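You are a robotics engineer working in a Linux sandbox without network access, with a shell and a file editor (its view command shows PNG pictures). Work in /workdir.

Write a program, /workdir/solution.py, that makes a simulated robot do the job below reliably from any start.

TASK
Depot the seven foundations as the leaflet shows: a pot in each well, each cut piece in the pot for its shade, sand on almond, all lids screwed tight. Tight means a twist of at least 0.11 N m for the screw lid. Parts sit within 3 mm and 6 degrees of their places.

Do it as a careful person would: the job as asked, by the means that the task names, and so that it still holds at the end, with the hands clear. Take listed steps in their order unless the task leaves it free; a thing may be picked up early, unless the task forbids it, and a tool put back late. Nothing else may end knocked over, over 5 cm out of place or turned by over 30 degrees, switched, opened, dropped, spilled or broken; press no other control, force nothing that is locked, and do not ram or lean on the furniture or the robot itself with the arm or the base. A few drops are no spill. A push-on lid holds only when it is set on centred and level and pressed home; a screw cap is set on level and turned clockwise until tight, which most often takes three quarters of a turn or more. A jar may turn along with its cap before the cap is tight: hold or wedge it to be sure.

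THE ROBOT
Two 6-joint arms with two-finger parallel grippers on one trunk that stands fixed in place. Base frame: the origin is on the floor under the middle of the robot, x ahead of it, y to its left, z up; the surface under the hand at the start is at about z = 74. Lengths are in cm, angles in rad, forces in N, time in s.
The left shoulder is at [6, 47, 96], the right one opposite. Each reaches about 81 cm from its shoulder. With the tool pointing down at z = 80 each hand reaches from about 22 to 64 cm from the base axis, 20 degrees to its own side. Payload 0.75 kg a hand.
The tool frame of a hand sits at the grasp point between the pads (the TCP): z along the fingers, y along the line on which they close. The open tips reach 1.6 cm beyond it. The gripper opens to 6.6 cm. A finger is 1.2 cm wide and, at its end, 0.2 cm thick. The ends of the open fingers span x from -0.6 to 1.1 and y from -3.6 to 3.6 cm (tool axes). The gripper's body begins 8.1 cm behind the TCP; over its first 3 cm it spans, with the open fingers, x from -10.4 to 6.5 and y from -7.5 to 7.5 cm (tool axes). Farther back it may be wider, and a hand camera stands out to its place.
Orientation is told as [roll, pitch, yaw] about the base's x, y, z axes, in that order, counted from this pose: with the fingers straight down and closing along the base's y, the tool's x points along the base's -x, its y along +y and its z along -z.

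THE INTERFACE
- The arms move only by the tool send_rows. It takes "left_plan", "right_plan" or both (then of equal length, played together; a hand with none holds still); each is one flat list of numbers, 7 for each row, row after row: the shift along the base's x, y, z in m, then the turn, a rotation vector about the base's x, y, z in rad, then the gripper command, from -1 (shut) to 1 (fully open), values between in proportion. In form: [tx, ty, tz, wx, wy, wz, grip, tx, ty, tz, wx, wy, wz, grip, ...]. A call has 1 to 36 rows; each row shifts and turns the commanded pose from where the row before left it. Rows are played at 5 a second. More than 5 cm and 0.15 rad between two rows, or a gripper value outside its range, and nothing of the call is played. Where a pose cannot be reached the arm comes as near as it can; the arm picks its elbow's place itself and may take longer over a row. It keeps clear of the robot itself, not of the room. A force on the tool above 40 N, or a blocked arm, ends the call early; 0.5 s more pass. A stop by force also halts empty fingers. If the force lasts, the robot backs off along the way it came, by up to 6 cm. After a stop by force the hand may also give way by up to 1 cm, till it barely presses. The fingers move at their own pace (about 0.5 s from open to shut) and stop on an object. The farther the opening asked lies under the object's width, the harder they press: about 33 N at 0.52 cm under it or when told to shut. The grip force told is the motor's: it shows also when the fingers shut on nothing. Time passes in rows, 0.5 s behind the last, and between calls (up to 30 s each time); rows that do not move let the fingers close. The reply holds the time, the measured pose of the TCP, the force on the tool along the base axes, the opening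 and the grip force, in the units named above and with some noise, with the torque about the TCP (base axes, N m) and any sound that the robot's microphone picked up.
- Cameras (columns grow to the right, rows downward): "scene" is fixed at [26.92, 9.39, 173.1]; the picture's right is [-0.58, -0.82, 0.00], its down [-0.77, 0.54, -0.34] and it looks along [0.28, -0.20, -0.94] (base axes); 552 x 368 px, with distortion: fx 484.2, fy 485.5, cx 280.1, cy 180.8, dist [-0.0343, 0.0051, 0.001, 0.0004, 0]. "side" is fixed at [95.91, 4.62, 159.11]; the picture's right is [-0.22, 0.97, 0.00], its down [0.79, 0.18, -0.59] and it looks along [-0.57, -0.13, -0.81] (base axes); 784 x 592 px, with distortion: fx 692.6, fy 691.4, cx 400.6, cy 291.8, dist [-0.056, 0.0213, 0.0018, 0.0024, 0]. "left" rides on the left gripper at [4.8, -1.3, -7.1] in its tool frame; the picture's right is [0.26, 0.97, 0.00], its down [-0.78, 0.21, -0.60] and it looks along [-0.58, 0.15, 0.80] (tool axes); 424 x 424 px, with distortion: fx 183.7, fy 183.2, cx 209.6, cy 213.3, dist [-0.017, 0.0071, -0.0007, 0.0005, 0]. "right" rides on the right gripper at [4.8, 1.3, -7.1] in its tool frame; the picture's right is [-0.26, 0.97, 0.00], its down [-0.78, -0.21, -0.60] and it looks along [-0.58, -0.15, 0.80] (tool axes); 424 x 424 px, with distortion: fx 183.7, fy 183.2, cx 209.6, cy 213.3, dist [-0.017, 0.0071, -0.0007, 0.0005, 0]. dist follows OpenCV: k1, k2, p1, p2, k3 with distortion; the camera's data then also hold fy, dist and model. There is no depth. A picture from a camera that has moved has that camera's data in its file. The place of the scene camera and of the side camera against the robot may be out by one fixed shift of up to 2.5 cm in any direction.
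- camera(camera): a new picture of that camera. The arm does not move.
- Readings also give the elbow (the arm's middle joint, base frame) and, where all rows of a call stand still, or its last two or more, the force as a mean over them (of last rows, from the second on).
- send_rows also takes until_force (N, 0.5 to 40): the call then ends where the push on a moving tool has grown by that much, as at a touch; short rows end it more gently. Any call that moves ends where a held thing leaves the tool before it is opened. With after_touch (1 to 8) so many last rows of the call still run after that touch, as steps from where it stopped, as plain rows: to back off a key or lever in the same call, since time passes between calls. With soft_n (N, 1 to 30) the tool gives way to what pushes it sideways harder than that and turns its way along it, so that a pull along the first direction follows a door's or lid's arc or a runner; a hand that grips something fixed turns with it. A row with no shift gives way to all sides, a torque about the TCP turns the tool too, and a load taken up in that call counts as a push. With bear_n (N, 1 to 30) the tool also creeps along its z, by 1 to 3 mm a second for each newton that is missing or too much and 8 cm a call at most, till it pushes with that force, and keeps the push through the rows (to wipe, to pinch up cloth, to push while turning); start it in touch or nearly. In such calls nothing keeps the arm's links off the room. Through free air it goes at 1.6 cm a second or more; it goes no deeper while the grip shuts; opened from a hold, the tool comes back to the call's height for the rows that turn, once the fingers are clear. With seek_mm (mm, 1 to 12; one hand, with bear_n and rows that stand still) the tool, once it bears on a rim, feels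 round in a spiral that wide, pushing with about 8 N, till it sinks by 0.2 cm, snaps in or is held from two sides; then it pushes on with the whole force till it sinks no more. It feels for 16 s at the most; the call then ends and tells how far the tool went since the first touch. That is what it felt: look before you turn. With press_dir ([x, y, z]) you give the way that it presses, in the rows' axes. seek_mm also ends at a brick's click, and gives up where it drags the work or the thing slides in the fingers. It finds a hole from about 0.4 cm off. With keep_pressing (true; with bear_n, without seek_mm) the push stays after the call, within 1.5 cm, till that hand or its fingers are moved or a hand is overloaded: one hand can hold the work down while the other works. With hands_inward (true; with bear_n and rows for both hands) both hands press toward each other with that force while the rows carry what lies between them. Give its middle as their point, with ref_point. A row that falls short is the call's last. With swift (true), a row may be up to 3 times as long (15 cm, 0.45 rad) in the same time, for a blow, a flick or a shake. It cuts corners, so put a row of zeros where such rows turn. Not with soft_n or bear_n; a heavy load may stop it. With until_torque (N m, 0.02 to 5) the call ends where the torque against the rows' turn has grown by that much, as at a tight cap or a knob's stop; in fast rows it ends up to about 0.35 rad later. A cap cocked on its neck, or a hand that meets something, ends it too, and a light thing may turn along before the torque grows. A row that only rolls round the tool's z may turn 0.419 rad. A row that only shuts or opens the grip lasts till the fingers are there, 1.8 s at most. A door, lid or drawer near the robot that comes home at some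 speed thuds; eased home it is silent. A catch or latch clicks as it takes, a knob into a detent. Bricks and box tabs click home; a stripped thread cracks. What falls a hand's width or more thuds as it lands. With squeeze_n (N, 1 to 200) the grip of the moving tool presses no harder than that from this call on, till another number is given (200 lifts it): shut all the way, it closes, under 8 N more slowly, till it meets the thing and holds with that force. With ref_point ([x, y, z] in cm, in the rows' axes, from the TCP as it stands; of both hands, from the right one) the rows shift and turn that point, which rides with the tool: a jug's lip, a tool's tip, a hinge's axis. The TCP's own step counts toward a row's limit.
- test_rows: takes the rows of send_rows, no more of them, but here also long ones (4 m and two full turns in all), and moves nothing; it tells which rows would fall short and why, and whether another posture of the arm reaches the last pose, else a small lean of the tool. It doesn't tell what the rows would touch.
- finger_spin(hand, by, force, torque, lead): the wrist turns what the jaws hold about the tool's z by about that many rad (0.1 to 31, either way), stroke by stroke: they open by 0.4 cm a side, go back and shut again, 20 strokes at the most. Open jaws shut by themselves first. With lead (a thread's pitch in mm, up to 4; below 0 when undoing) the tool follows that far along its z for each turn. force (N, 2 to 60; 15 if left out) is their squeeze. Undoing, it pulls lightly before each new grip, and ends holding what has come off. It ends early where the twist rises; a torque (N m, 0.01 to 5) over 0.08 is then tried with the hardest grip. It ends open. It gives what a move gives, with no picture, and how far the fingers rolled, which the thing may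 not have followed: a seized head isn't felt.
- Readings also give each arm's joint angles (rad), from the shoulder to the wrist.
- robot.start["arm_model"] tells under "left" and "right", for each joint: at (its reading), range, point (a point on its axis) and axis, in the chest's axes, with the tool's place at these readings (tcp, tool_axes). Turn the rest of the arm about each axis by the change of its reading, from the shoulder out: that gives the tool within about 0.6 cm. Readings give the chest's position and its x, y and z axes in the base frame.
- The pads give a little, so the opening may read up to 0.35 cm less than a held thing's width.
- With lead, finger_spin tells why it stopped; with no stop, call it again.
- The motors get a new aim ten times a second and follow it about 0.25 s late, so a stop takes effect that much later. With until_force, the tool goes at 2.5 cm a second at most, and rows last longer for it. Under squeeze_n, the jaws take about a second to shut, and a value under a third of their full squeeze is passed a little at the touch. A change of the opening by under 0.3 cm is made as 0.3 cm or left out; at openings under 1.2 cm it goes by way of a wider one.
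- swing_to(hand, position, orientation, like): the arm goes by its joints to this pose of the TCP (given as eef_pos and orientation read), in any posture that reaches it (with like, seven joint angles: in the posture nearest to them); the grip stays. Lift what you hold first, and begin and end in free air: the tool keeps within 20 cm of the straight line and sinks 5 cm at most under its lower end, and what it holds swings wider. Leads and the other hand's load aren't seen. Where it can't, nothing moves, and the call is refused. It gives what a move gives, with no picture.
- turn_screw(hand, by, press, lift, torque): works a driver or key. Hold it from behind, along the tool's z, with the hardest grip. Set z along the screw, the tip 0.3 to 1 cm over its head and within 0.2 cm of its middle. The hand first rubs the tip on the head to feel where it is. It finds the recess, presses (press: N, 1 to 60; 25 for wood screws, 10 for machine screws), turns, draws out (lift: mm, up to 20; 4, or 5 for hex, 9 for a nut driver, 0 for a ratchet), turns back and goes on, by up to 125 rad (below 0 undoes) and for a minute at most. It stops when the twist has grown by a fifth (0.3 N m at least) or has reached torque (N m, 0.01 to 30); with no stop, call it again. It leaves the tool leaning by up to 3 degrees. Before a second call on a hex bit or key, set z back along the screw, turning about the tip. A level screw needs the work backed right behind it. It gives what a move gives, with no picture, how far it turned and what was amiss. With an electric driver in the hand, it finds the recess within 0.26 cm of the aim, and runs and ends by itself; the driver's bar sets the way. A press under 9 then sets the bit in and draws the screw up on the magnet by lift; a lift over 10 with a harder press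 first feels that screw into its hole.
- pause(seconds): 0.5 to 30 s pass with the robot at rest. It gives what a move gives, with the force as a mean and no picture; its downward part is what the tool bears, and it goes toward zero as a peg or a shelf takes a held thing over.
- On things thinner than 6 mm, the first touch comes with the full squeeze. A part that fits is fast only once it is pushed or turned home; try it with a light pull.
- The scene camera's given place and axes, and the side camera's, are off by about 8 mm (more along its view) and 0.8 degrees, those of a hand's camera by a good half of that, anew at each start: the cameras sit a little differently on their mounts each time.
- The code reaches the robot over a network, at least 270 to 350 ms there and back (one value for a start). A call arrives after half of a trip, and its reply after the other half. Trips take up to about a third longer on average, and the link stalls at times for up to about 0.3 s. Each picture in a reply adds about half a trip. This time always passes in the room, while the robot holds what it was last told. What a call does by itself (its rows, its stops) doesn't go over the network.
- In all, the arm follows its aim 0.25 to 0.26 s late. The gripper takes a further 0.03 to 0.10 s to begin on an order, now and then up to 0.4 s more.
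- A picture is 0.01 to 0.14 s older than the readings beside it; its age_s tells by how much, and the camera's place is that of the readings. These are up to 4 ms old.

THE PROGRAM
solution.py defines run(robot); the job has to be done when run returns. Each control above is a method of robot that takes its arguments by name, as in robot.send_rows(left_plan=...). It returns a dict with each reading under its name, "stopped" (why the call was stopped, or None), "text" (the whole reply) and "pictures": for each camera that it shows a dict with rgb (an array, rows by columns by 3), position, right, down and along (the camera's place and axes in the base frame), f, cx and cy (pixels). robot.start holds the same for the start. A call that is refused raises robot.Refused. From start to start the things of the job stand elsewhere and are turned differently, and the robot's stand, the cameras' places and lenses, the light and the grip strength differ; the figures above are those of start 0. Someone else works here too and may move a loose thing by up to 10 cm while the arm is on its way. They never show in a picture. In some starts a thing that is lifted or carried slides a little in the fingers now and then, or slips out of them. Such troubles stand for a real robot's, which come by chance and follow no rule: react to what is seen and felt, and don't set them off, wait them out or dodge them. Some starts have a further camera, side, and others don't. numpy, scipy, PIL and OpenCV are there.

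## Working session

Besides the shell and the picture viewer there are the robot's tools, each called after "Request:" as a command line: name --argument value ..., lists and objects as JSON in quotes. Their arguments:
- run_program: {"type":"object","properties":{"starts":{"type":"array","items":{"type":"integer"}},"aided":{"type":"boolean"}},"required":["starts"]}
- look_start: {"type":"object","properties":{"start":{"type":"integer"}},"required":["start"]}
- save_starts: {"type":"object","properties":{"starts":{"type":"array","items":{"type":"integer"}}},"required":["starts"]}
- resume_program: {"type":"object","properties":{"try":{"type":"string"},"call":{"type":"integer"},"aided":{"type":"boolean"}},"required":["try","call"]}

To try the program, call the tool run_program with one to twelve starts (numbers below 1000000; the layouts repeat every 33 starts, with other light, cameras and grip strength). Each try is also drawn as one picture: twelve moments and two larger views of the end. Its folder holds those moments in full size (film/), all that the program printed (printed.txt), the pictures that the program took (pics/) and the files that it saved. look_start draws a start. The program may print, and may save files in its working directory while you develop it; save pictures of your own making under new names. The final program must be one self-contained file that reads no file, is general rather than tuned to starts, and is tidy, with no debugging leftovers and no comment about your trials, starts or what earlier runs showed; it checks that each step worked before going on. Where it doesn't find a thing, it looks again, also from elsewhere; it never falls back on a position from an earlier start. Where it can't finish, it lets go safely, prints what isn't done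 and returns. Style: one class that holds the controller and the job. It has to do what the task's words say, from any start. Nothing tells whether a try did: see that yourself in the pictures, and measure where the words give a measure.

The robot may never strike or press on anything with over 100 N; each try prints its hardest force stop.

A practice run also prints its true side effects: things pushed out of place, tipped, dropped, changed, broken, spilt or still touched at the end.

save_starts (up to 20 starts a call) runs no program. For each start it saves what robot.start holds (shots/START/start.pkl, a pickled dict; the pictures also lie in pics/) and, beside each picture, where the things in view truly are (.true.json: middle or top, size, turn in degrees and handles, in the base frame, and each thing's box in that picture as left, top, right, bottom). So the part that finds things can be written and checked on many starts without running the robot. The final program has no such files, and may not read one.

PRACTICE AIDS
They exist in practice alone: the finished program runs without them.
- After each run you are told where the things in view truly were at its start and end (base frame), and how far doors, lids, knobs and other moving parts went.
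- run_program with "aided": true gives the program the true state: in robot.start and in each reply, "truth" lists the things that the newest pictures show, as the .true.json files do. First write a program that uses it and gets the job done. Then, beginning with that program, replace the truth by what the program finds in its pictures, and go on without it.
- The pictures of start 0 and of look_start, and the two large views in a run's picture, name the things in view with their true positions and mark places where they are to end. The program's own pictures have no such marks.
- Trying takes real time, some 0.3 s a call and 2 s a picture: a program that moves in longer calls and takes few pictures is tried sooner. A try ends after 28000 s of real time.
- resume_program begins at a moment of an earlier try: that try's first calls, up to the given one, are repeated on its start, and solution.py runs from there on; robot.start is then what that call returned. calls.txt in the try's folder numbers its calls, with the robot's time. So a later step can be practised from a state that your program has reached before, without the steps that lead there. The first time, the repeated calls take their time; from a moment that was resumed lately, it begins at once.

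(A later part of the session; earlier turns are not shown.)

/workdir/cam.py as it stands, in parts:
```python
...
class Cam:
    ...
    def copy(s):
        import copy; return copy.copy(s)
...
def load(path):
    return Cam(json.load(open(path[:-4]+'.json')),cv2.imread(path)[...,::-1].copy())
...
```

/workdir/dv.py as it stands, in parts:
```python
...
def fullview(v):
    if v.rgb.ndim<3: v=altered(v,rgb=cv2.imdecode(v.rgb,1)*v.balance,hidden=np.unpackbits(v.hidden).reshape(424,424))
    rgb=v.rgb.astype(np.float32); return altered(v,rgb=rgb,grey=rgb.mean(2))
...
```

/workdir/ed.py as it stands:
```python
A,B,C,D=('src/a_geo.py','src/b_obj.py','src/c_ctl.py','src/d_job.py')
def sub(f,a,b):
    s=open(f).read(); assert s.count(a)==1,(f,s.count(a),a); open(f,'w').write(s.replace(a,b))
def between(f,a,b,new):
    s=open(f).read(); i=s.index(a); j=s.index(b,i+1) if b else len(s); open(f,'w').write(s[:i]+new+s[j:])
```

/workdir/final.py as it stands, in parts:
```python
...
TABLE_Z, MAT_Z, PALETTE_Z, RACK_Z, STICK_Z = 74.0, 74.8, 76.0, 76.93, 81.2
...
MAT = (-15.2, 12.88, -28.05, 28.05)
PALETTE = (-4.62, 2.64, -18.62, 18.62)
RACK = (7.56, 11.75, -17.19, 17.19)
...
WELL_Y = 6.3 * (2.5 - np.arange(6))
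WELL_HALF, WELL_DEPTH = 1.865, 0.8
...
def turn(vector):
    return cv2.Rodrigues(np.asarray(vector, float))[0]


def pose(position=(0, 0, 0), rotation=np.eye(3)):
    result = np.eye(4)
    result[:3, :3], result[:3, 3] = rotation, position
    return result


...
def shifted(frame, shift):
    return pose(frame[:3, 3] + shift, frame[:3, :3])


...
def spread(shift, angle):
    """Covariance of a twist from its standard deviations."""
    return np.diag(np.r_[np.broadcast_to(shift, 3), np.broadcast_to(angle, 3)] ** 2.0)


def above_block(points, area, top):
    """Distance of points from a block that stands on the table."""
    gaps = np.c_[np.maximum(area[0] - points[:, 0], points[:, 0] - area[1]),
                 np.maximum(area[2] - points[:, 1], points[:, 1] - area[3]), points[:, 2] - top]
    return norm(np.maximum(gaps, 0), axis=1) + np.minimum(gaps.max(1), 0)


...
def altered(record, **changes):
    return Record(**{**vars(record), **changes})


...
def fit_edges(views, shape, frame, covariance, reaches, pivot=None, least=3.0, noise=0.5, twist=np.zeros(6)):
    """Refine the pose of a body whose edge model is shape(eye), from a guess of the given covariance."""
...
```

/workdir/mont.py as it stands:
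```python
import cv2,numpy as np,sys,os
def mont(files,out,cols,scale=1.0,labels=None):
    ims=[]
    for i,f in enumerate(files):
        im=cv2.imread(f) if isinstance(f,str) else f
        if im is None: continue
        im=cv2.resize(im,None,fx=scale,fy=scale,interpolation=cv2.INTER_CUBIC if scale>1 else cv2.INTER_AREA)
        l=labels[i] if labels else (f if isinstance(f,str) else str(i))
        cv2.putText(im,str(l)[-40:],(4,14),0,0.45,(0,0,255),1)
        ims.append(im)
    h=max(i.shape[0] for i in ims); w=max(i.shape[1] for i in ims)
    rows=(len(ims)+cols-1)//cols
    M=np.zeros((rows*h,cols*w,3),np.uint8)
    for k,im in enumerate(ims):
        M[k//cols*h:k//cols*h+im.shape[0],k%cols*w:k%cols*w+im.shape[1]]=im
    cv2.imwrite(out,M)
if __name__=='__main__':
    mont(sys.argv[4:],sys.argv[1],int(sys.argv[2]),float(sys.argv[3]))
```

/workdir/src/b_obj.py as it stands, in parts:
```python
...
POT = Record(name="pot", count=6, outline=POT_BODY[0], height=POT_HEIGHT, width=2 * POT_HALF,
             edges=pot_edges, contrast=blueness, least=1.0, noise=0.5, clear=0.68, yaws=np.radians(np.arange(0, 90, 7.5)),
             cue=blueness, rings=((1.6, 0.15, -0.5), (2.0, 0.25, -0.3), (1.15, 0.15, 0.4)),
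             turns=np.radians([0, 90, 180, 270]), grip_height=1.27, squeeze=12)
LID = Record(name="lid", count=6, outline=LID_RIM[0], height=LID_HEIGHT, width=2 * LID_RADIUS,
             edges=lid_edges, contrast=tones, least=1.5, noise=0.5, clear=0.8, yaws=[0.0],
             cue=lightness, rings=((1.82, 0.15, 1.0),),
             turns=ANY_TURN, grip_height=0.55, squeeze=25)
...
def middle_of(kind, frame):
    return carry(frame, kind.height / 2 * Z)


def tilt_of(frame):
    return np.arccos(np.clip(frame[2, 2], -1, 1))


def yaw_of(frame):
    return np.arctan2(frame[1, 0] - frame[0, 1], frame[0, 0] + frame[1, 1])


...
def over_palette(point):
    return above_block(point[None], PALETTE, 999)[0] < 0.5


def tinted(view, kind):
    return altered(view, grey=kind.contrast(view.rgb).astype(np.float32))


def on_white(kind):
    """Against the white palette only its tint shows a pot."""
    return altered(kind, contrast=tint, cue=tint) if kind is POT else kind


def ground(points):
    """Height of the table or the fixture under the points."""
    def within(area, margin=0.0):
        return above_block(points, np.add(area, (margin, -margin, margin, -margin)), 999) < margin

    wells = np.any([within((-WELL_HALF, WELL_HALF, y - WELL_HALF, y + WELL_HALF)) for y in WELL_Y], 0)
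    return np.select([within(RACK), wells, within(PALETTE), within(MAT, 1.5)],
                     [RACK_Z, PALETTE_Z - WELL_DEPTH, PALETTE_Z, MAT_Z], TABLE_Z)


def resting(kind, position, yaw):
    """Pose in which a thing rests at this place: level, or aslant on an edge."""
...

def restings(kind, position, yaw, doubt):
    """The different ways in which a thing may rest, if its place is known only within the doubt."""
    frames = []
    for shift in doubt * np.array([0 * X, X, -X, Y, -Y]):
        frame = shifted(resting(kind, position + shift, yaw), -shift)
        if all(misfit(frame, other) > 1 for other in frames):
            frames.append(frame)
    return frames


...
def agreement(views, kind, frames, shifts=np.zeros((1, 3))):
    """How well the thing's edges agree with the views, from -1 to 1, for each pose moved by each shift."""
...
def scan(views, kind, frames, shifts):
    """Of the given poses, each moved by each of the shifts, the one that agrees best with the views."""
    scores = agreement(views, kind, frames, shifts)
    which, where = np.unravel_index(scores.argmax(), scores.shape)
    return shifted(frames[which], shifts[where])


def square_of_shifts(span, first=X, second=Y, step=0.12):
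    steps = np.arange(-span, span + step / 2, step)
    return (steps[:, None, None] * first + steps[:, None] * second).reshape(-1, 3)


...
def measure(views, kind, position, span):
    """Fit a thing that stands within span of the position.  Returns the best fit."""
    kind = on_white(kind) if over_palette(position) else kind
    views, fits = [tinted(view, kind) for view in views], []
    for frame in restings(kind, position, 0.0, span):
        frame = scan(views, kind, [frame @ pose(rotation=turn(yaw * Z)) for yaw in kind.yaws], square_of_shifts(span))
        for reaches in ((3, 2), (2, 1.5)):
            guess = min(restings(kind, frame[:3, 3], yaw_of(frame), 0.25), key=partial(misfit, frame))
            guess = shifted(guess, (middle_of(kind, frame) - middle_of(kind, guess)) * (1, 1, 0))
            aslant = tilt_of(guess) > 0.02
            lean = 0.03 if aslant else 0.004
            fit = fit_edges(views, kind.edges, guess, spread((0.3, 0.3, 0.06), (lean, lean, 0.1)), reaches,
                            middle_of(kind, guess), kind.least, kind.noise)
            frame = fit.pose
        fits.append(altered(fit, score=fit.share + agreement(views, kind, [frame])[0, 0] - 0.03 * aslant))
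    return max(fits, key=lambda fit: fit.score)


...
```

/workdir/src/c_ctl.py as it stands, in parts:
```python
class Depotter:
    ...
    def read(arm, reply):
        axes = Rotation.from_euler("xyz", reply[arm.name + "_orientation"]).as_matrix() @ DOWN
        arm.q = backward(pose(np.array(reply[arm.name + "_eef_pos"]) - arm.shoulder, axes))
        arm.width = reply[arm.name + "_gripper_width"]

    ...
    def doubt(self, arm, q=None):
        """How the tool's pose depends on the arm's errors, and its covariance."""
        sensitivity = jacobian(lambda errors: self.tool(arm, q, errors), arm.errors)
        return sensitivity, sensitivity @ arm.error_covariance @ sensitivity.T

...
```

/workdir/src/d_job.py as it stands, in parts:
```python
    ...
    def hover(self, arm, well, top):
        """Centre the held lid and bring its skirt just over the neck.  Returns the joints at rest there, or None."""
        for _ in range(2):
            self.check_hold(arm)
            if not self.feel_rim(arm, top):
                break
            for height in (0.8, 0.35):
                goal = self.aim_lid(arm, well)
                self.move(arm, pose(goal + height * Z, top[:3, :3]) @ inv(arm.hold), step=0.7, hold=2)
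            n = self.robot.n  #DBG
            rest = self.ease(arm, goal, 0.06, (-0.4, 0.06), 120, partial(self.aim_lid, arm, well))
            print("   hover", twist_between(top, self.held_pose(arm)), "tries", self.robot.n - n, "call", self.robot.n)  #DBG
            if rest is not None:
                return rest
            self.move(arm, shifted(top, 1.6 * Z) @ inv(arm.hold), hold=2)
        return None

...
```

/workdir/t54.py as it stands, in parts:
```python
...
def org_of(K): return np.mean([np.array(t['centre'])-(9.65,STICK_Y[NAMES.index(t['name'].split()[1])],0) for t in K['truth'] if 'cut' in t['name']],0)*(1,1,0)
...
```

```bash
cd /workdir; cat t54.py | head -20; cat > t127.py <<'P'
from dv import *
import os
from t54 import org_of
# all first sights of aslant things, with truth
C=[]
for d in sorted(glob.glob('runs/0[234]*')):
    try: K=pickle.load(open(d+'/keep.pkl','rb'))
    except Exception: continue
    if not K.get('truth'): continue
    try: org=org_of(K['truth'])
    except Exception as e: continue
    for x in K['notes']:
        if x[0]=='sight' and x[2] in('pot','lid') and getattr(x[1],'truth',None):
            p=middle_of(POT if x[2]=='pot' else LID,x[3])
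            ts=[t for t in x[1].truth if x[2] in t['name'] and norm(np.array(t['centre'])-org-p)<1.5]
            if ts and 5<ts[0]['tilt']<40: C.append((d[5:],x,np.array(ts[0]['centre'])-org,ts[0]['tilt']))
pickle.dump(C,open('aslant.pkl','wb')); print(len(C))
P
python t127.py | tail -3
```

```text
from dv import *
# per well: piece offset from its pot (mm) after drop / before lid / after open / at the end, with lid hover data
def org_of(K): return np.mean([np.array(t['centre'])-(9.65,STICK_Y[NAMES.index(t['name'].split()[1])],0) for t in K['truth'] if 'cut' in t['name']],0)*(1,1,0)
def state(tr,org,i):
    c=org[:2]+(0,WELL_Y[i]); pot=[t for t in tr if 'pot' in t['name'] and norm(np.array(t['centre'][:2])-c)<2.5]
    out=[]
    for nm in [NAMES[i]]+['sand']*int(i==5):
        pc=[t for t in tr if nm in t['name']]
        out.append((np.array(pc[0]['centre'][:2])-pot[0]['centre'][:2],pc[0]['tilt'],pc[0]['yaw'],pot[0]['tilt']) if pot and pc else None)
    return out
fmt=lambda S:'/'.join('-' if s is None else f"{s[0][0]*10:.0f},{s[0][1]*10:.0f}"+(f"t{s[1]}" if s[1] else '')+(f"P{s[3]}" if s[3] else '') for s in S)
if __name__=='__main__':
  for d in sorted(glob.glob(f'runs/{sys.argv[1]}*')):
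    run=d.split('/')[1]; K=lk(run); org=org_of(K); N=K['notes']; print('##',run)
    for j,(l,v,k,T,n) in enumerate(N):
        if l!='hover': continue
        top=v.extra; i=np.abs(WELL_Y-top[1,3]).argmin(); tw=twist_between(top,T)
        o=N[j+1]; r=N[j+2]; e=(v.pose[:3,3]-top[:3,3])*(1,1,0); u=e/norm(e); w=np.cross(Z,u); uv=lambda t:np.array([t[:3]@u,t[:3]@w,t[2]])*10
        print(i,v.arm[0],round(np.degrees(np.arccos(-v.tool[2,2]))),n,'hov',uv(tw).round(1),'open',uv(twist_between(top,o[3])).round(1),'rest',uv(twist_between(top,r[3])).round(1),'|',fmt(state(N[j-1][1].truth,org,i)),fmt(state(v.truth,org,i)),fmt(state(o[1].truth,org,i)),fmt(state(r[1].truth,org,i)))
0
```

```bash
cd /workdir; sed -i "s/org_of(K\['truth'\])/org_of(K)/" t127.py; python t127.py | tail -3
cat > t128.py <<'P'
from dv import *
C=pickle.load(open('aslant.pkl','rb'))
def loosen(views,kind,fit,lean,z):
    kind=on_white(kind) if over_palette(fit.pose[:3,3]) else kind
    vs=[tinted(v,kind) for v in views]
    g=fit_edges(vs,kind.edges,fit.pose,spread((0.3,0.3,z),(lean,lean,0.1)),(4,3,2,2,1.5,1.5),middle_of(kind,fit.pose),kind.least,kind.noise)
    return altered(g,score=g.share+agreement(vs,kind,[g.pose])[0,0]-0.03)
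for run,x,p,tilt in C:
    kind=POT if x[2]=='pot' else LID; v=fullview(x[1]); f=measure([v],kind,x[3][:3,3],0.8)
    s=lambda g:f"{g.score:.2f} t{np.degrees(tilt_of(g.pose)):2.0f} {(middle_of(kind,g.pose)-p)*10}"
    np.set_printoptions(precision=0,suppress=True)
    print(run,x[4],x[2],f't{tilt}','|',s(f),'|',s(loosen([v],kind,f,0.1,0.06)))
P
python t128.py
```

```text
87
020_start34 37 pot t14 | 1.40 t15 [ 0.  1. -0.] | 1.43 t15 [ 0.  1. -1.]
020_start34 518 lid t19 | 1.08 t 0 [-0. -1.  2.] | 1.17 t 8 [-1. -1.  1.]
020_start40 37 pot t18 | 1.62 t19 [1. 3. 3.] | 1.68 t19 [1. 3. 4.]
020_start40 155 pot t25 | 0.87 t16 [ 1.  3. -2.] | 0.92 t19 [ 0.  3. -3.]
020_start51 54 pot t15 | 1.23 t14 [0. 1. 0.] | 1.25 t14 [ 0.  1. -0.]
020_start51 116 pot t26 | 0.73 t14 [-6.  1. -1.] | 0.71 t14 [-6.  1. -1.]
020_start51 344 lid t20 | 1.31 t19 [-1.  1.  1.] | 1.30 t19 [-1.  1.  1.]
020_start55 71 pot t11 | 1.62 t12 [0. 1. 0.] | 1.59 t12 [0. 1. 0.]
020_start62 37 pot t23 | 1.49 t22 [0. 0. 1.] | 1.58 t23 [0. 0. 1.]
020_start62 50 pot t23 | 1.49 t22 [1. 1. 0.] | 1.54 t24 [1. 0. 0.]
020_start62 63 pot t23 | 1.45 t22 [1. 1. 0.] | 1.52 t24 [1. 0. 0.]
020_start62 76 pot t23 | 1.40 t22 [1. 1. 0.] | 1.48 t23 [1. 1. 0.]
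020_start62 89 pot t23 | 1.42 t23 [1. 1. 0.] | 1.41 t24 [1. 1. 0.]
020_start62 102 pot t23 | 0.95 t22 [ 1.  1. -0.] | 0.97 t23 [ 1.  1. -0.]
020_start62 115 pot t23 | 0.91 t20 [ 1.  4. -0.] | 0.95 t16 [ 0.  4. -1.]
020_start62 128 pot t23 | 0.96 t21 [ 0.  1. -0.] | 0.96 t23 [1. 1. 0.]
020_start62 141 pot t23 | 0.96 t20 [-1.  2.  1.] | 0.99 t19 [-1.  2.  1.]
020_start62 154 pot t23 | 0.98 t22 [ 1.  1. -0.] | 1.00 t22 [1. 1. 0.]
020_start62 167 pot t23 | 1.01 t20 [2. 3. 0.] | 1.27 t22 [ 2.  1. -0.]
020_start62 180 pot t23 | 0.82 t 0 [3. 3. 1.] | 0.80 t 2 [2. 3. 1.]
020_start62 193 pot t23 | 0.84 t 0 [2. 4. 1.] | 0.82 t 4 [2. 4. 1.]
020_start62 206 pot t23 | -0.03 t14 [-17. -16.  -3.] | -0.03 t14 [-17. -16.  -3.]
020_start62 219 pot t23 | 0.00 t 0 [-14. -15.  -7.] | -0.03 t 0 [-14. -15.  -7.]
020_start62 264 pot t23 | -0.03 t13 [-16. -16.  -3.] | -0.03 t13 [-16. -16.  -3.]
020_start62 339 pot t19 | 0.00 t 0 [-17. -16.  -5.] | -0.03 t 0 [-17. -16.  -5.]
020_start62 389 pot t19 | 0.00 t 0 [-12. -16.  -5.] | -0.03 t 0 [-12. -16.  -5.]
020_start62 438 pot t19 | 1.61 t18 [ 1.  1. -1.] | 1.71 t19 [ 1.  1. -1.]
020_start62 451 pot t19 | 1.61 t18 [ 1.  1. -1.] | 1.66 t19 [ 1.  1. -1.]
020_start62 464 pot t19 | 1.54 t17 [ 1.  1. -1.] | 1.65 t19 [ 1.  1. -2.]
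020_start62 477 pot t19 | 1.57 t17 [ 1.  1. -1.] | 1.63 t19 [ 1.  0. -2.]
020_start76 100 pot t14 | 1.54 t15 [-0.  0.  1.] | 1.53 t15 [-0.  0.  1.]
020_start76 149 pot t15 | 0.93 t 0 [ 2.  1. -4.] | 1.47 t15 [ 1. -1. -2.]
020_start94 53 pot t11 | 1.46 t12 [ 1.  0. -1.] | 1.52 t12 [ 1.  0. -1.]
020_start94 109 pot t21 | 1.29 t18 [ 1. -3. -1.] | 1.43 t20 [ 1. -3. -1.]
020_start94 145 pot t18 | 1.15 t13 [ 1. -3. -1.] | 1.47 t20 [ 0. -1. -0.]
026_start101 123 pot t15 | 0.99 t14 [ 1. -0. -0.] | 1.54 t17 [ 1. -1. -0.]
026_start101 143 pot t20 | 1.38 t20 [-0. -1. -0.] | 1.45 t21 [-0. -1. -0.]
026_start102 126 pot t15 | 1.19 t15 [ 1. -1. -0.] | 1.24 t15 [ 1. -1. -0.]
026_start103 37 pot t18 | 1.52 t18 [-0.  1. -0.] | 1.50 t18 [-0.  1. -0.]
026_start104 45 pot t11 | 1.52 t13 [-0.  0. -0.] | 1.53 t13 [ 0.  0. -0.]
026_start107 56 pot t22 | 1.54 t22 [0. 1. 0.] | 1.52 t22 [ 1.  1. -0.]
026_start108 56 pot t13 | 1.54 t14 [ 1.  0. -0.] | 1.54 t14 [ 1.  0. -1.]
026_start110 93 pot t19 | 1.23 t19 [-0.  1. -0.] | 1.25 t19 [-0.  1. -0.]
026_start110 130 pot t14 | 1.63 t14 [ 0. -0.  0.] | 1.60 t15 [ 0. -0.  0.]
026_start112 696 lid t18 | 1.55 t18 [ 1.  1. -0.] | 1.55 t18 [ 1.  1. -0.]
029_start104 45 pot t11 | 1.43 t13 [-0.  0. -0.] | 1.48 t13 [ 0.  0. -0.]
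029_start108 76 pot t13 | 1.55 t14 [ 1.  0. -0.] | 1.55 t14 [ 1. -0. -0.]
029_start110 126 pot t14 | 1.53 t14 [ 0. -0.  0.] | 1.54 t14 [ 0. -0. -0.]
032_start115 72 pot t15 | 1.47 t16 [-1.  1.  0.] | 1.45 t16 [-0.  1.  0.]
032_start115 124 pot t21 | 1.43 t21 [ 1. -0. -0.] | 1.47 t21 [ 1. -0. -1.]
032_start121 77 pot t11 | 1.59 t13 [ 0.  1. -0.] | 1.62 t13 [ 0.  1. -1.]
032_start121 127 pot t17 | 1.07 t15 [ 1.  0. -1.] | 1.23 t13 [ 1.  0. -1.]
032_start127 216 pot t11 | 1.61 t12 [ 0.  1. -1.] | 1.56 t12 [ 1.  1. -1.]
032_start127 231 pot t11 | 1.17 t11 [-0.  1.  0.] | 1.09 t11 [-0.  0. -0.]
032_start127 246 pot t11 | 1.24 t10 [-1. -0. -1.] | 1.29 t10 [-1. -0. -1.]
032_start127 260 pot t11 | 1.59 t11 [ 0. -0. -1.] | 1.60 t12 [ 0. -0. -1.]
032_start127 276 pot t11 | 1.19 t12 [ 2.  2. -0.] | 1.22 t10 [ 2.  2. -1.]
032_start127 278 pot t11 | 0.73 t11 [-0. -0.  0.] | 0.82 t13 [-0. -1. -0.]
032_start127 296 pot t11 | 0.90 t 0 [-5.  0. -3.] | 0.98 t 5 [-5.  0. -4.]
032_start141 61 pot t13 | 1.62 t14 [ 1. -0. -0.] | 1.58 t14 [ 1. -0. -0.]
035_start149 45 pot t14 | 0.78 t 0 [ 2.  5. -4.] | 0.80 t 4 [ 2.  5. -3.]
035_start149 63 pot t22 | 1.30 t23 [0. 1. 0.] | 1.34 t23 [0. 1. 0.]
035_start149 175 pot t21 | 1.64 t21 [ 1. -1. -1.] | 1.63 t21 [ 1. -1. -1.]
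035_start152 92 pot t16 | 1.21 t15 [0. 1. 1.] | 1.23 t14 [0. 1. 1.]
035_start154 74 pot t11 | 1.57 t13 [ 0.  1. -1.] | 1.57 t13 [ 0.  1. -1.]
035_start154 127 pot t17 | 1.16 t15 [ 1.  0. -1.] | 1.17 t16 [ 1.  0. -1.]
035_start154 129 pot t17 | 1.16 t14 [ 2.  0. -1.] | 1.13 t14 [ 2.  0. -1.]
035_start155 1063 lid t17 | 1.42 t20 [-0. -0.  0.] | 1.50 t18 [-0. -0. -1.]
035_start156 55 pot t11 | 1.25 t12 [-1.  0.  0.] | 1.24 t12 [-1.  0.  0.]
035_start156 107 pot t12 | 1.46 t13 [2. 0. 1.] | 1.51 t13 [2. 0. 1.]
037_start149 45 pot t14 | 1.02 t11 [1. 1. 0.] | 1.38 t14 [ 0.  1. -0.]
037_start149 87 pot t22 | 1.28 t22 [0. 1. 0.] | 1.27 t22 [0. 1. 0.]
037_start149 220 pot t27 | 1.16 t27 [ 0.  1. -0.] | 1.18 t27 [ 0.  1. -0.]
037_start149 298 pot t21 | 1.64 t21 [ 1. -1. -1.] | 1.62 t22 [ 1. -1. -1.]
041_start190 37 pot t12 | 1.30 t12 [-1. -0. -0.] | 1.29 t12 [-1. -0. -1.]
041_start192 125 pot t16 | 1.49 t16 [ 0. -1.  0.] | 1.50 t16 [ 0. -1.  0.]
041_start193 55 pot t11 | 1.57 t12 [ 0.  0. -0.] | 1.57 t12 [ 0.  0. -0.]
041_start193 106 pot t21 | 1.40 t20 [ 1. -1. -1.] | 1.45 t21 [ 1. -2. -1.]
041_start193 142 pot t18 | 0.55 t 0 [ 1.  3. -5.] | 0.59 t 4 [ 1.  3. -5.]
041_start193 156 pot t18 | 0.61 t 0 [-0.  1. -4.] | 0.65 t 3 [ 0.  1. -4.]
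041_start193 169 pot t18 | 0.66 t11 [-2.  5. -1.] | 0.71 t15 [-2.  6. -1.]
041_start193 182 pot t18 | 0.79 t13 [-2.  6. -1.] | 0.70 t13 [-2.  6. -1.]
041_start193 195 pot t18 | 0.74 t12 [-2.  6. -0.] | 0.74 t14 [-2.  6.  0.]
041_start193 208 pot t18 | 0.65 t13 [-0.  1. -1.] | 0.87 t18 [-1.  1. -2.]
041_start193 221 pot t18 | 0.75 t12 [-2.  6. -1.] | 0.71 t13 [-2.  6. -1.]
041_start195 55 pot t14 | 1.19 t13 [-0.  0.  1.] | 1.25 t13 [-0.  0.  1.]
041_start195 151 pot t15 | 1.45 t15 [ 1. -1. -1.] | 1.49 t16 [ 1. -1. -1.]
```

```bash
cd /workdir; cat > t129.py <<'P'
from dv import *
import dv
from t54 import org_of
AT=pickle.load(open('all_truth.pkl','rb')); print(type(AT), list(AT)[:3] if isinstance(AT,dict) else '')
R=[]
for s,tr in (AT.items() if isinstance(AT,dict) else enumerate(AT)):
    try: org=org_of({'truth':tr})
    except Exception as e: print(s,e); continue
    for t in tr:
        if 'cut' in t['name'] or 'centre' not in t: continue
        p=np.array(t['centre'])-org
        if abs(p[1])>25 and (p[0]<-12.5 or p[0]>10.2) and above_block(p[None],MAT,999)[0]<2.5: R.append((s,t,p))
def ground_with(m):
    def ground(points):
        return np.where(above_block(points,np.add(MAT,(m,-m,m,-m)),999)<m,MAT_Z,TABLE_Z)
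    return ground
for s,t,p in R:
    kind=POT if 'pot' in t['name'] else LID; out=[]
    for m in (1.5,1.0,0.5,0.0):
        dv.ground=ground_with(m); b=p.copy()
        for _ in range(4):
            T=dv.resting(kind,b,np.radians(t['yaw'])); b=b+(p-middle_of(kind,T))*(1,1,0)
        out.append(f'{np.degrees(tilt_of(T)):3.0f}')
    print(s,kind.name,p,t['yaw'],'tilt',t['tilt'],'|',*out)
P
python t129.py
```

```text
<class 'dict'> [0, 1, 2]
0 only integers, slices (`:`), ellipsis (`...`), numpy.newaxis (`None`) and integer or boolean arrays are valid indices
1 only integers, slices (`:`), ellipsis (`...`), numpy.newaxis (`None`) and integer or boolean arrays are valid indices
2 only integers, slices (`:`), ellipsis (`...`), numpy.newaxis (`None`) and integer or boolean arrays are valid indices
3 only integers, slices (`:`), ellipsis (`...`), numpy.newaxis (`None`) and integer or boolean arrays are valid indices
4 only integers, slices (`:`), ellipsis (`...`), numpy.newaxis (`None`) and integer or boolean arrays are valid indices
5 only integers, slices (`:`), ellipsis (`...`), numpy.newaxis (`None`) and integer or boolean arrays are valid indices
6 only integers, slices (`:`), ellipsis (`...`), numpy.newaxis (`None`) and integer or boolean arrays are valid indices
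7 only integers, slices (`:`), ellipsis (`...`), numpy.newaxis (`None`) and integer or boolean arrays are valid indices
8 only integers, slices (`:`), ellipsis (`...`), numpy.newaxis (`None`) and integer or boolean arrays are valid indices
9 only integers, slices (`:`), ellipsis (`...`), numpy.newaxis (`None`) and integer or boolean arrays are valid indices
10 only integers, slices (`:`), ellipsis (`...`), numpy.newaxis (`None`) and integer or boolean arrays are valid indices
11 only integers, slices (`:`), ellipsis (`...`), numpy.newaxis (`None`) and integer or boolean arrays are valid indices
12 only integers, slices (`:`), ellipsis (`...`), numpy.newaxis (`None`) and integer or boolean arrays are valid indices
13 only integers, slices (`:`), ellipsis (`...`), numpy.newaxis (`None`) and integer or boolean arrays are valid indices
14 only integers, slices (`:`), ellipsis (`...`), numpy.newaxis (`None`) and integer or boolean arrays are valid indices
15 only integers, slices (`:`), ellipsis (`...`), numpy.newaxis (`None`) and integer or boolean arrays are valid indices
16 only integers, slices (`:`), ellipsis (`...`), numpy.newaxis (`None`) and integer or boolean arrays are valid indices
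17 only integers, slices (`:`), ellipsis (`...`), numpy.newaxis (`None`) and integer or boolean arrays are valid indices
18 only integers, slices (`:`), ellipsis (`...`), numpy.newaxis (`None`) and integer or boolean arrays are valid indices
19 only integers, slices (`:`), ellipsis (`...`), numpy.newaxis (`None`) and integer or boolean arrays are valid indices
20 only integers, slices (`:`), ellipsis (`...`), numpy.newaxis (`None`) and integer or boolean arrays are valid indices
21 only integers, slices (`:`), ellipsis (`...`), numpy.newaxis (`None`) and integer or boolean arrays are valid indices
22 only integers, slices (`:`), ellipsis (`...`), numpy.newaxis (`None`) and integer or boolean arrays are valid indices
23 only integers, slices (`:`), ellipsis (`...`), numpy.newaxis (`None`) and integer or boolean arrays are valid indices
24 only integers, slices (`:`), ellipsis (`...`), numpy.newaxis (`None`) and integer or boolean arrays are valid indices
25 only integers, slices (`:`), ellipsis (`...`), numpy.newaxis (`None`) and integer or boolean arrays are valid indices
26 only integers, slices (`:`), ellipsis (`...`), numpy.newaxis (`None`) and integer or boolean arrays are valid indices
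27 only integers, slices (`:`), ellipsis (`...`), numpy.newaxis (`None`) and integer or boolean arrays are valid indices
28 only integers, slices (`:`), ellipsis (`...`), numpy.newaxis (`None`) and integer or boolean arrays are valid indices
29 only integers, slices (`:`), ellipsis (`...`), numpy.newaxis (`None`) and integer or boolean arrays are valid indices
30 only integers, slices (`:`), ellipsis (`...`), numpy.newaxis (`None`) and integer or boolean arrays are valid indices
31 only integers, slices (`:`), ellipsis (`...`), numpy.newaxis (`None`) and integer or boolean arrays are valid indices
32 only integers, slices (`:`), ellipsis (`...`), numpy.newaxis (`None`) and integer or boolean arrays are valid indices
```

```bash
cd /workdir; python - <<'P'
import pickle
A=pickle.load(open('all_truth.pkl','rb')); print(type(A[0]), str(A[0])[:700])
P
```

```text
<class 'tuple'> (array([ 48. , -10.5,   0. ]), [{'name': 'cut almond piece', 'centre': [57.6, -20.5, 81.5], 'size': [1.8, 1.8, 0.9], 'yaw': -90.0, 'tilt': 0, 'foot_top_z': [81.0, 82.0]}, {'name': 'cut amber piece', 'centre': [57.6, -5.5, 81.5], 'size': [1.8, 1.8, 1.0], 'yaw': -90.0, 'tilt': 0, 'foot_top_z': [81.0, 82.0]}, {'name': 'cut chestnut piece', 'centre': [57.6, -0.5, 81.5], 'size': [1.8, 1.8, 1.0], 'yaw': -90.0, 'tilt': 0, 'foot_top_z': [81.0, 82.1]}, {'name': 'cut cocoa piece', 'centre': [57.6, 4.5, 81.6], 'size': [1.8, 1.8, 1.0], 'yaw': -90.0, 'tilt': 0, 'foot_top_z': [81.0, 82.1]}, {'name': 'cut honey piece', 'centre': [57.6, -15.5, 81.5], 'size': [1.8, 1.8, 0.9], 'yaw': -90.0, 'tilt': 0, 'foot_t
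```

```bash
cd /workdir; python - <<'P'
s=open('t129.py').read()
s=s.replace("for s,tr in (AT.items() if isinstance(AT,dict) else enumerate(AT)):\n    try: org=org_of({'truth':tr})\n    except Exception as e: print(s,e); continue\n","for s,(org,tr) in AT.items():\n")
open('t129.py','w').write(s)
P
python t129.py
```

```text
<class 'dict'> [0, 1, 2]
1 lid [ 12.  -27.6  75.1] 7.0 tilt 19 |   0   0   0   0
2 pot [-15.4  29.1  75.7] 54.0 tilt 15 |  14  14  14  14
3 pot [14.  25.6 75.7] -156.0 tilt 15 |  15  15  15  15
6 pot [11.3 27.8 76. ] -152.0 tilt 0 |   0   0   0   0
7 pot [-14.6  28.5  75.9] -5.0 tilt 26 |  17  19  22   0
10 pot [12.5 30.2 75.6] 58.0 tilt 15 |   0   0   0  11
13 lid [-13.  -28.8  75.1] 135.0 tilt 18 |  18  18  18  18
18 pot [-15.9  27.8  75.8] -13.0 tilt 27 |  16  19  20  19
22 pot [14.1 25.9 75.7] -92.0 tilt 17 |  17  17  17  17
23 lid [ 11.9 -28.3  75.1] 164.0 tilt 17 |  22  23  23  23
28 pot [-15.9  29.1  75.7] -80.0 tilt 18 |  12  13  14  16
28 pot [13.6 28.5 75.7] 30.0 tilt 21 |  15  16  18  19
```

```bash
cd /workdir; cat > t130.py <<'P'
from dv import *
import dv
C=[c for c in pickle.load(open('aslant.pkl','rb')) if not (c[0].startswith('020_start62') and c[1][4]>100) and not (c[0].startswith('032_start127') and c[1][4]>270)]
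V=[fullview(c[1][1]) for c in C]
def setground(m):
    def ground(points):
        def within(area, margin=0.0):
            return above_block(points, np.add(area, (margin, -margin, margin, -margin)), 999) < margin
        wells = np.any([within((-WELL_HALF, WELL_HALF, y - WELL_HALF, y + WELL_HALF)) for y in WELL_Y], 0)
        return np.select([within(RACK), wells, within(PALETTE), within(MAT, m)],[RACK_Z, PALETTE_Z - WELL_DEPTH, PALETTE_Z, MAT_Z], TABLE_Z)
    dv.ground=ground
def measure2(views, kind, position, span, LEAN, RS, yaw0=(0.0,)):
    kind = on_white(kind) if over_palette(position) else kind
    views, fits = [tinted(view, kind) for view in views], []
    for frame in restings(kind, position, 0.0, span):
        frame = scan(views, kind, [frame @ pose(rotation=turn(yaw * Z)) for yaw in kind.yaws], square_of_shifts(span))
        for reaches in RS:
            guess = min(restings(kind, frame[:3, 3], yaw_of(frame), 0.25), key=partial(misfit, frame))
            guess = shifted(guess, (middle_of(kind, frame) - middle_of(kind, guess)) * (1, 1, 0))
            aslant = tilt_of(guess) > 0.02
            lean = LEAN if aslant else 0.004
            fit = fit_edges(views, kind.edges, guess, spread((0.3, 0.3, 0.06), (lean, lean, 0.1)), reaches, middle_of(kind, guess), kind.least, kind.noise)
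            frame = fit.pose
        fits.append(altered(fit, score=fit.share + agreement(views, kind, [frame])[0, 0] - 0.03 * aslant))
    return max(fits, key=lambda fit: fit.score)
for m,L,RS in ((1.5,0.03,((3,2),(2,1.5))),(0,0.03,((3,2),(2,1.5))),(0,0.07,((3,2),(4,3,2,1.5,1.5))),(0.4,0.07,((3,2),(4,3,2,1.5,1.5))),(0,0.07,((5,4,3,2),(5,4,3,2,1.5,1.5)))):
    setground(m); R=[]; bad=[]
    for (run,x,p,tilt),v in zip(C,V):
        kind=POT if x[2]=='pot' else LID; f=measure2([v],kind,x[3][:3,3],0.8,L,RS)
        R.append((f.score,norm((middle_of(kind,f.pose)-p)),abs(np.degrees(tilt_of(f.pose))-tilt)))
        if R[-1][0]<0.85 or R[-1][2]>5 or R[-1][1]>.4: bad.append(f'{run[9:]}:{x[4]}:{R[-1][0]:.2f}/{R[-1][1]*10:.0f}/{R[-1][2]:.0f}')
    R=np.array(R); print(m,L,RS,R.mean(0),len(bad),*bad)
P
time python t130.py
```

```text
1.5 0.03 ((3, 2), (2, 1.5)) [1.28 0.18 2.8 ] 13 34:518:1.08/2/19 40:37:1.62/5/1 40:155:0.87/4/9 51:116:0.73/7/12 76:149:0.93/5/15 149:45:0.78/7/14 193:142:0.55/6/18 193:156:0.61/4/18 193:169:0.66/6/7 193:182:0.79/6/5 193:195:0.74/6/6 193:208:0.65/2/5 193:221:0.75/6/6
0 0.03 ((3, 2), (2, 1.5)) [1.32 0.14 1.61] 7 34:518:1.06/2/19 40:37:1.62/5/1 51:116:0.73/7/12 149:45:0.78/7/14 193:142:0.53/10/5 193:182:0.81/1/2 193:195:0.84/1/0
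0 0.07 ((3, 2), (4, 3, 2, 1.5, 1.5)) [1.35 0.14 1.46] 5 34:518:1.07/2/19 40:37:1.67/5/1 51:116:0.75/7/13 127:231:1.04/1/7 193:142:0.57/10/4
0.4 0.07 ((3, 2), (4, 3, 2, 1.5, 1.5)) [1.35 0.13 1.42] 6 34:518:1.04/2/19 40:37:1.67/5/1 51:116:0.76/7/13 127:231:1.04/1/7 193:142:0.54/9/2 193:221:0.83/1/0
0 0.07 ((5, 4, 3, 2), (5, 4, 3, 2, 1.5, 1.5)) [1.36 0.13 1.38] 5 34:518:1.06/2/19 40:37:1.65/5/1 51:116:0.75/7/13 193:142:0.60/10/4 193:221:0.85/1/1
real	0m23.952s
user	0m23.785s
sys	0m0.360s
```

```bash
cd /workdir; python - <<'P'
from ed import *
sub(B,'''    def within(area, margin=0.0):
        return above_block(points, np.add(area, (margin, -margin, margin, -margin)), 999) < margin
''','''    def within(area):
        return above_block(points, area, 999) < 0
''')
sub(B,'''    return np.select([within(RACK), wells, within(PALETTE), within(MAT, 1.5)],
                     [RACK_Z, PALETTE_Z - WELL_DEPTH, PALETTE_Z, MAT_Z], TABLE_Z)''','''    return np.select([within(RACK), wells, within(PALETTE), within(MAT)],
                     [RACK_Z, PALETTE_Z - WELL_DEPTH, PALETTE_Z, MAT_Z], TABLE_Z)''')
sub(B,'''def restings(kind, position, yaw, doubt):
    """The different ways in which a thing may rest, if its place is known only within the doubt."""
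    frames = []
    for shift in doubt * np.array([0 * X, X, -X, Y, -Y]):
''','''def restings(kind, position, yaws, doubt):
    """The different ways in which a thing may rest at these yaws, if its place is known only within the doubt."""
    frames = []
    for shift, yaw in itertools.product(doubt * np.array([0 * X, X, -X, Y, -Y]), yaws):
''')
sub(B,"for frame in restings(kind, position, 0.0, span):","for frame in restings(kind, position, kind.yaws[::4], span):")
sub(B,"for reaches in ((3, 2), (2, 1.5)):\n            guess = min(restings(kind, frame[:3, 3], yaw_of(frame), 0.25), key=partial(misfit, frame))","for _ in range(2):\n            guess = min(restings(kind, frame[:3, 3], [yaw_of(frame)], 0.25), key=partial(misfit, frame))")
sub(B,"            lean = 0.03 if aslant else 0.004\n","            lean, reaches = (0.07, (5, 4, 3, 2, 1.5, 1.5)) if aslant else (0.004, (3, 2, 1.5))\n")
P
cat > t131.py <<'P'
import sys,pickle,glob,time
import numpy as np
from t54 import org_of
from dv import fullview
def load(d):
    g={}; exec(''.join(open(f).read() for f in sorted(glob.glob(d+'/[abcd]_*.py'))),g); return g
old,new=load('src_bak8'),load('src')
norm=np.linalg.norm; np.set_printoptions(precision=2,suppress=True)
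S={'old':[], 'new':[]}; Dt={'old':[], 'new':[]}
for d in sorted(glob.glob('runs/0[34]*'))[int(sys.argv[1])::2]:
    K=pickle.load(open(d+'/keep.pkl','rb')); sv=[x for x in K['notes'] if x[0]=='survey']
    if not K.get('truth') or not sv: continue
    org=org_of(K); vs=[fullview(x[1]) for x in sv]; T0={tuple(t['centre']):t for x in [K['truth']]+[x[1].truth for x in sv] for t in x}.values()
    for nm,g in (('old',old),('new',new)):
        t0=time.time()
        known=[g['STICK_HULL']+(g['STICK_X'],y,0) for y in g['STICK_Y']]
        for kind in (g['POT'],g['LID']):
            fits=g['detect']([g['hide'](v,known,1) for v in vs],kind); keep=[]
            for f in fits:
                if len(keep)<6 and all(norm(f.pose[:2,3]-k.pose[:2,3])>2.5 for k in keep): keep.append(f)
            if len(keep)<6: print(d,nm,kind.name,'only',len(keep))
            for f in keep:
                p=g['middle_of'](kind,f.pose); ts=[t for t in T0 if kind.name in t['name'] and norm(np.array(t['centre'])-org-p)<2]
                if not ts:
                    if kind is g['POT']: print(d,nm,'no truth',p,round(f.score,2))
                    continue
                e=(norm(np.array(ts[0]['centre'])-org-p),abs(ts[0]['tilt']-np.degrees(g['tilt_of'](f.pose))),f.score); Dt[nm].append(e)
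                if e[1]>7: print(d,nm,kind.name,'det',p,np.array(e))
        for x in K['notes']:
            if x[0]=='sight' and x[2] in('pot','lid'):
                kind=g[x[2].upper()]; p=g['middle_of'](kind,x[3]); ts=[t for t in x[1].truth if x[2] in t['name'] and norm(np.array(t['centre'])-org-p)<1.5]
                if not ts: continue
                f=g['measure']([fullview(x[1])],kind,x[3][:3,3],0.8); p=g['middle_of'](kind,f.pose)
                e=(norm(np.array(ts[0]['centre'])-org-p),abs(ts[0]['tilt']-np.degrees(g['tilt_of'](f.pose))),f.score); S[nm].append(e)
                if nm=='new' and (e[1]>7 or e[2]<0.85): print(d,nm,kind.name,'sight',x[4],p,np.array(e))
for nm in S: print(nm,len(S[nm]),np.mean(S[nm],0),(np.array(S[nm])[:,1]>7).sum(),'det',len(Dt[nm]),np.mean(Dt[nm],0),(np.array(Dt[nm])[:,1]>7).sum())
P
export OMP_NUM_THREADS=1 OPENBLAS_NUM_THREADS=1; (timeout 560 python t131.py 0 > o0.txt 2>&1 &  timeout 560 python t131.py 1 > o1.txt 2>&1; wait); cat o0.txt o1.txt
```

```text
runs/032_start131 new pot sight 178 [-10.01  38.06  75.25] [0.5  0.03 0.75]
runs/035_start149 old lid only 5
runs/035_start149 new pot det [-17.34  -4.47  75.36] [ 0.25 14.    2.41]
runs/035_start149 new lid only 5
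runs/041_start193 old pot det [-15.85  29.34  75.63] [0.25 7.13 2.17]
runs/041_start193 new pot sight 142 [-16.18  30.01  75.59] [0.97 4.46 0.58]
runs/041_start193 new pot sight 182 [-16.12  29.67  75.65] [0.64 4.11 0.76]
runs/041_start193 new pot sight 208 [-16.1   29.72  75.62] [0.67 5.02 0.77]
runs/041_start193 new pot sight 221 [-15.94  29.17  75.64] [0.12 0.53 0.85]
old 109 [0.13 0.92 1.39] 3 det 80 [0.13 0.35 2.67] 1
new 109 [0.12 0.38 1.41] 0 det 80 [0.13 0.43 2.68] 1
runs/032_start118 new lid sight 403 [ -9.81 -10.09  75.37] [0.08 0.01 0.79]
runs/032_start127 new pot sight 296 [-17.87   4.32  75.24] [ 0.63 10.94  0.89]
runs/035_start164 new pot sight 158 [-10.    38.03  75.27] [0.46 0.08 0.72]
old 124 [0.11 0.25 1.43] 1 det 81 [0.13 0.26 2.62] 0
new 124 [0.11 0.26 1.44] 1 det 81 [0.14 0.17 2.62] 0
```

```bash
cd /workdir; for s in 190 191 195 196; do echo "## $s"; grep -E -B3 -A9 'LOST' runs/041_start$s/out.txt | grep -v -E 'neck|hold|let go|^--' | cut -c1-175 | head -24; done
```

```text
## 190
pick pot right 0 [-12.2   8.9  74.8] call 85
   sight 0.43 [-0.62  0.05 -0.01] 21
LOST pot  [-11.9    9.21  81.71] 6.48 call 88
search pot right [-12.15   8.93  74.8 ]
found pot [-10.7  18.6  74.8] 0 2.89
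pick pot right 21 [-10.7  18.6  74.8] call 98
   sight 1.62 [-0.01  0.05 -0.08] 101
   grip 3.57 10.2 [ 0.1   0.13 -0.02] 56.3
## 191
   piece honey piece 3 [1.93, 1.84, 1.65, 1.75] [0.76] [-0.07 -0.01] pot [0.06 0.01] TRUE -1,-1
pick lid right -28 [-8.7 -9.  74.8] call 968
   sight 0.02 [-0.08 -0.42  0.  ] 96
LOST lid  [-8.01 -9.16 79.13] 6.59 call 970
search lid right [-8.68 -9.   74.8 ]
found lid [-11.1  -2.3  74.8] 0 2.91
pick lid right -28 [-11.1  -2.3  74.8] call 980
   sight 1.28 [ 0.01 -0.04  0.1 ] 86
   grip 3.6 22.4 [ 0.01 -0.06 -0.03] 53.6
   feel 0.3 -0.053 [0.1, 0.4, 4.9]
   under 0.93 27 [0.01 0.05]
## 195
   grip 3.56 10.1 [-0.1  -0.07 -0.02] 40.8
      STOPPED stopped in row 6 (left hand): the held thing left the tool; the commanded pose is now the measured one 1.76 call 97
LOST pot held [-12.67  14.24  81.2 ] 1.76 call 97
search pot left [-12.86  14.5   78.27]
found pot [-12.6  20.5  74.9] 0 3.31
relay [-12.3  10.5  74.8] 27.0 0.0
pick pot left 0 [-12.6  20.5  74.9] call 108
   sight 1.67 [ 0.03 -0.02 -0.06] 262
   grip 3.56 10.2 [ 0.01 -0.04 -0.08] 43.6
   inserted [ 0.03  0.09 -0.01  0.01 -0.    0.  ]
LOST pot  [-0.06  3.24 81.02] 4.28 call 138
search pot right [ 0.03  3.24 75.19]
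pick pot left 9 [ 1.4 28.8 74.7] call 148
   sight 1.45 [ 0.16 -0.09 -0.24] 87
   grip 3.56 10.1 [0.04 0.03 0.  ] 43.7
   inserted [-0.03  0.03  0.09  0.    0.    0.01]
## 196
   grip 3.56 11.0 [ 0.03 -0.   -0.04] 36.5
      STOPPED stopped in row 14 (right hand): the held thing left the tool; the commanded pose is now the measured one 2.09 call 43
LOST pot held [  0.41 -15.64  80.87] 2.09 call 43
search pot right [  0.46 -15.35  77.89]
pick pot right 0 [-12.7  -1.5  74.8] call 54
   sight 1.65 [ 0.03  0.   -0.08] 198
pick pot left 0 [-14.2  34.1  74. ] call 130
   sight 0.36 [-0.21 -0.8   0.08] 269
LOST pot  [-14.    34.01  80.4 ] 6.46 call 132
search pot left [-14.21  34.1   73.96]
found pot [-5.3 35.3 74.1] 0 2.77
pick pot left 0 [-5.3 35.3 74.1] call 142
   sight 1.46 [ 0.07 -0.01 -0.14] 25
   grip 3.56 10.7 [0.02 0.09 0.04] 40.6
   inserted [ 0.04 -0.06 -0.12 -0.   -0.   -0.  ]
```

```bash
cd /workdir; for s in 190 191 192 193 195 196; do echo "## $s"; grep -E 'screwed|REDO' runs/041_start$s/out.txt | sed -E 's/ call [0-9]+//; s/ +screwed//' | tr '\n' ';' ; echo; grep -E 'hover' runs/041_start$s/out.txt | grep -o -E 'tries [0-9]+' | cut -c7- | tr '\n' ' '; echo; grep -B1 -E '^ +release' runs/041_start$s/out.txt | grep -E '^ +[5-9]\.[0-9]+:' | awk '{printf "%s ", $1}'; echo; done
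```

```text
## 190
 1.29 -0.13 True TRUE 0,1; 1.52 0.01 True TRUE 0,0; 1.57 -0.03 True TRUE 1,0; 1.51 0.0 True TRUE 0,0; 1.51 -0.01 True TRUE -1,0; 1.54 -0.05 True TRUE 0,0/0,-1;
37 32 31 18 25 35 
5.40:0.01 6.60:0.27 6.00:0.08 6.75:0.29 5.40:0.06 6.45:0.27 6.50:0.25 6.35:0.23 6.20:0.22 
## 191
 1.45 -0.14 True TRUE 0,1; 1.43 -0.06 True TRUE 0,-1; 1.47 -0.05 True TRUE 0,1; 1.55 -0.1 True TRUE 0,1;REDO [-0.38 -0.06]; 1.55 -0.09 True TRUE -1,0; 1.51 -0.14 True TRUE 1,0/0,-1;
27 32 24 21 14 31 24 
6.50:0.28 5.40:0.00 6.45:0.29 6.00:0.02 6.45:0.27 6.50:0.39 6.50:0.22 6.35:0.22 
## 192
 1.54 -0.08 True TRUE 0,1; 1.49 -0.02 True TRUE -1,1; 1.36 -0.05 True TRUE -2,0;REDO [0.18 0.35]; 1.52 -0.2 True TRUE -2,1; 1.43 -0.17 True TRUE -1,-1; 1.45 -0.2 True TRUE 0,1/1,1;
18 51 36 59 30 25 44 
6.35:0.25 5.40:0.00 6.45:0.37 6.00:0.06 6.45:0.31 5.40:0.01 6.45:0.36 6.50:0.33 6.50:0.38 
## 193
 1.37 -0.08 True TRUE 0,1; 1.51 -0.09 True TRUE -1,0; 1.55 -0.12 True TRUE -1,0; 1.55 -0.1 True TRUE 0,-1; 1.51 -0.12 True TRUE -2,0/-1,0;
53 46 13 31 35 
5.40:0.02 6.45:0.32 5.40:0.02 6.45:0.34 6.35:0.28 6.35:0.26 6.20:0.23 
## 195
 1.45 -0.16 True TRUE 0,1; 1.44 -0.04 True TRUE 0,1; 1.48 -0.08 True TRUE 0,0; 1.49 -0.17 True TRUE 0,0; 1.53 -0.2 True TRUE 0,0; 1.5 -0.16 True TRUE 0,1/-1,0;
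121 24 29 18 27 24 
6.20:0.24 5.40:0.05 6.30:0.22 6.00:0.06 6.60:0.29 6.30:0.24 6.50:0.35 6.20:0.24 
## 196
 1.46 -0.12 True TRUE 0,1; 1.49 -0.02 True TRUE 1,-1;REDO [-0.35  0.09]; 1.55 0.0 True TRUE -2,1; 1.59 -0.07 True TRUE 0,-1; 1.48 -0.04 True TRUE 0,-1; 1.54 -0.04 True TRUE 1,-1/0,0;
42 62 56 21 59 15 18 
6.20:0.23 5.40:0.01 6.45:0.26 6.00:0.03 6.45:0.27 6.50:0.40 6.35:0.24 6.20:0.24 
```

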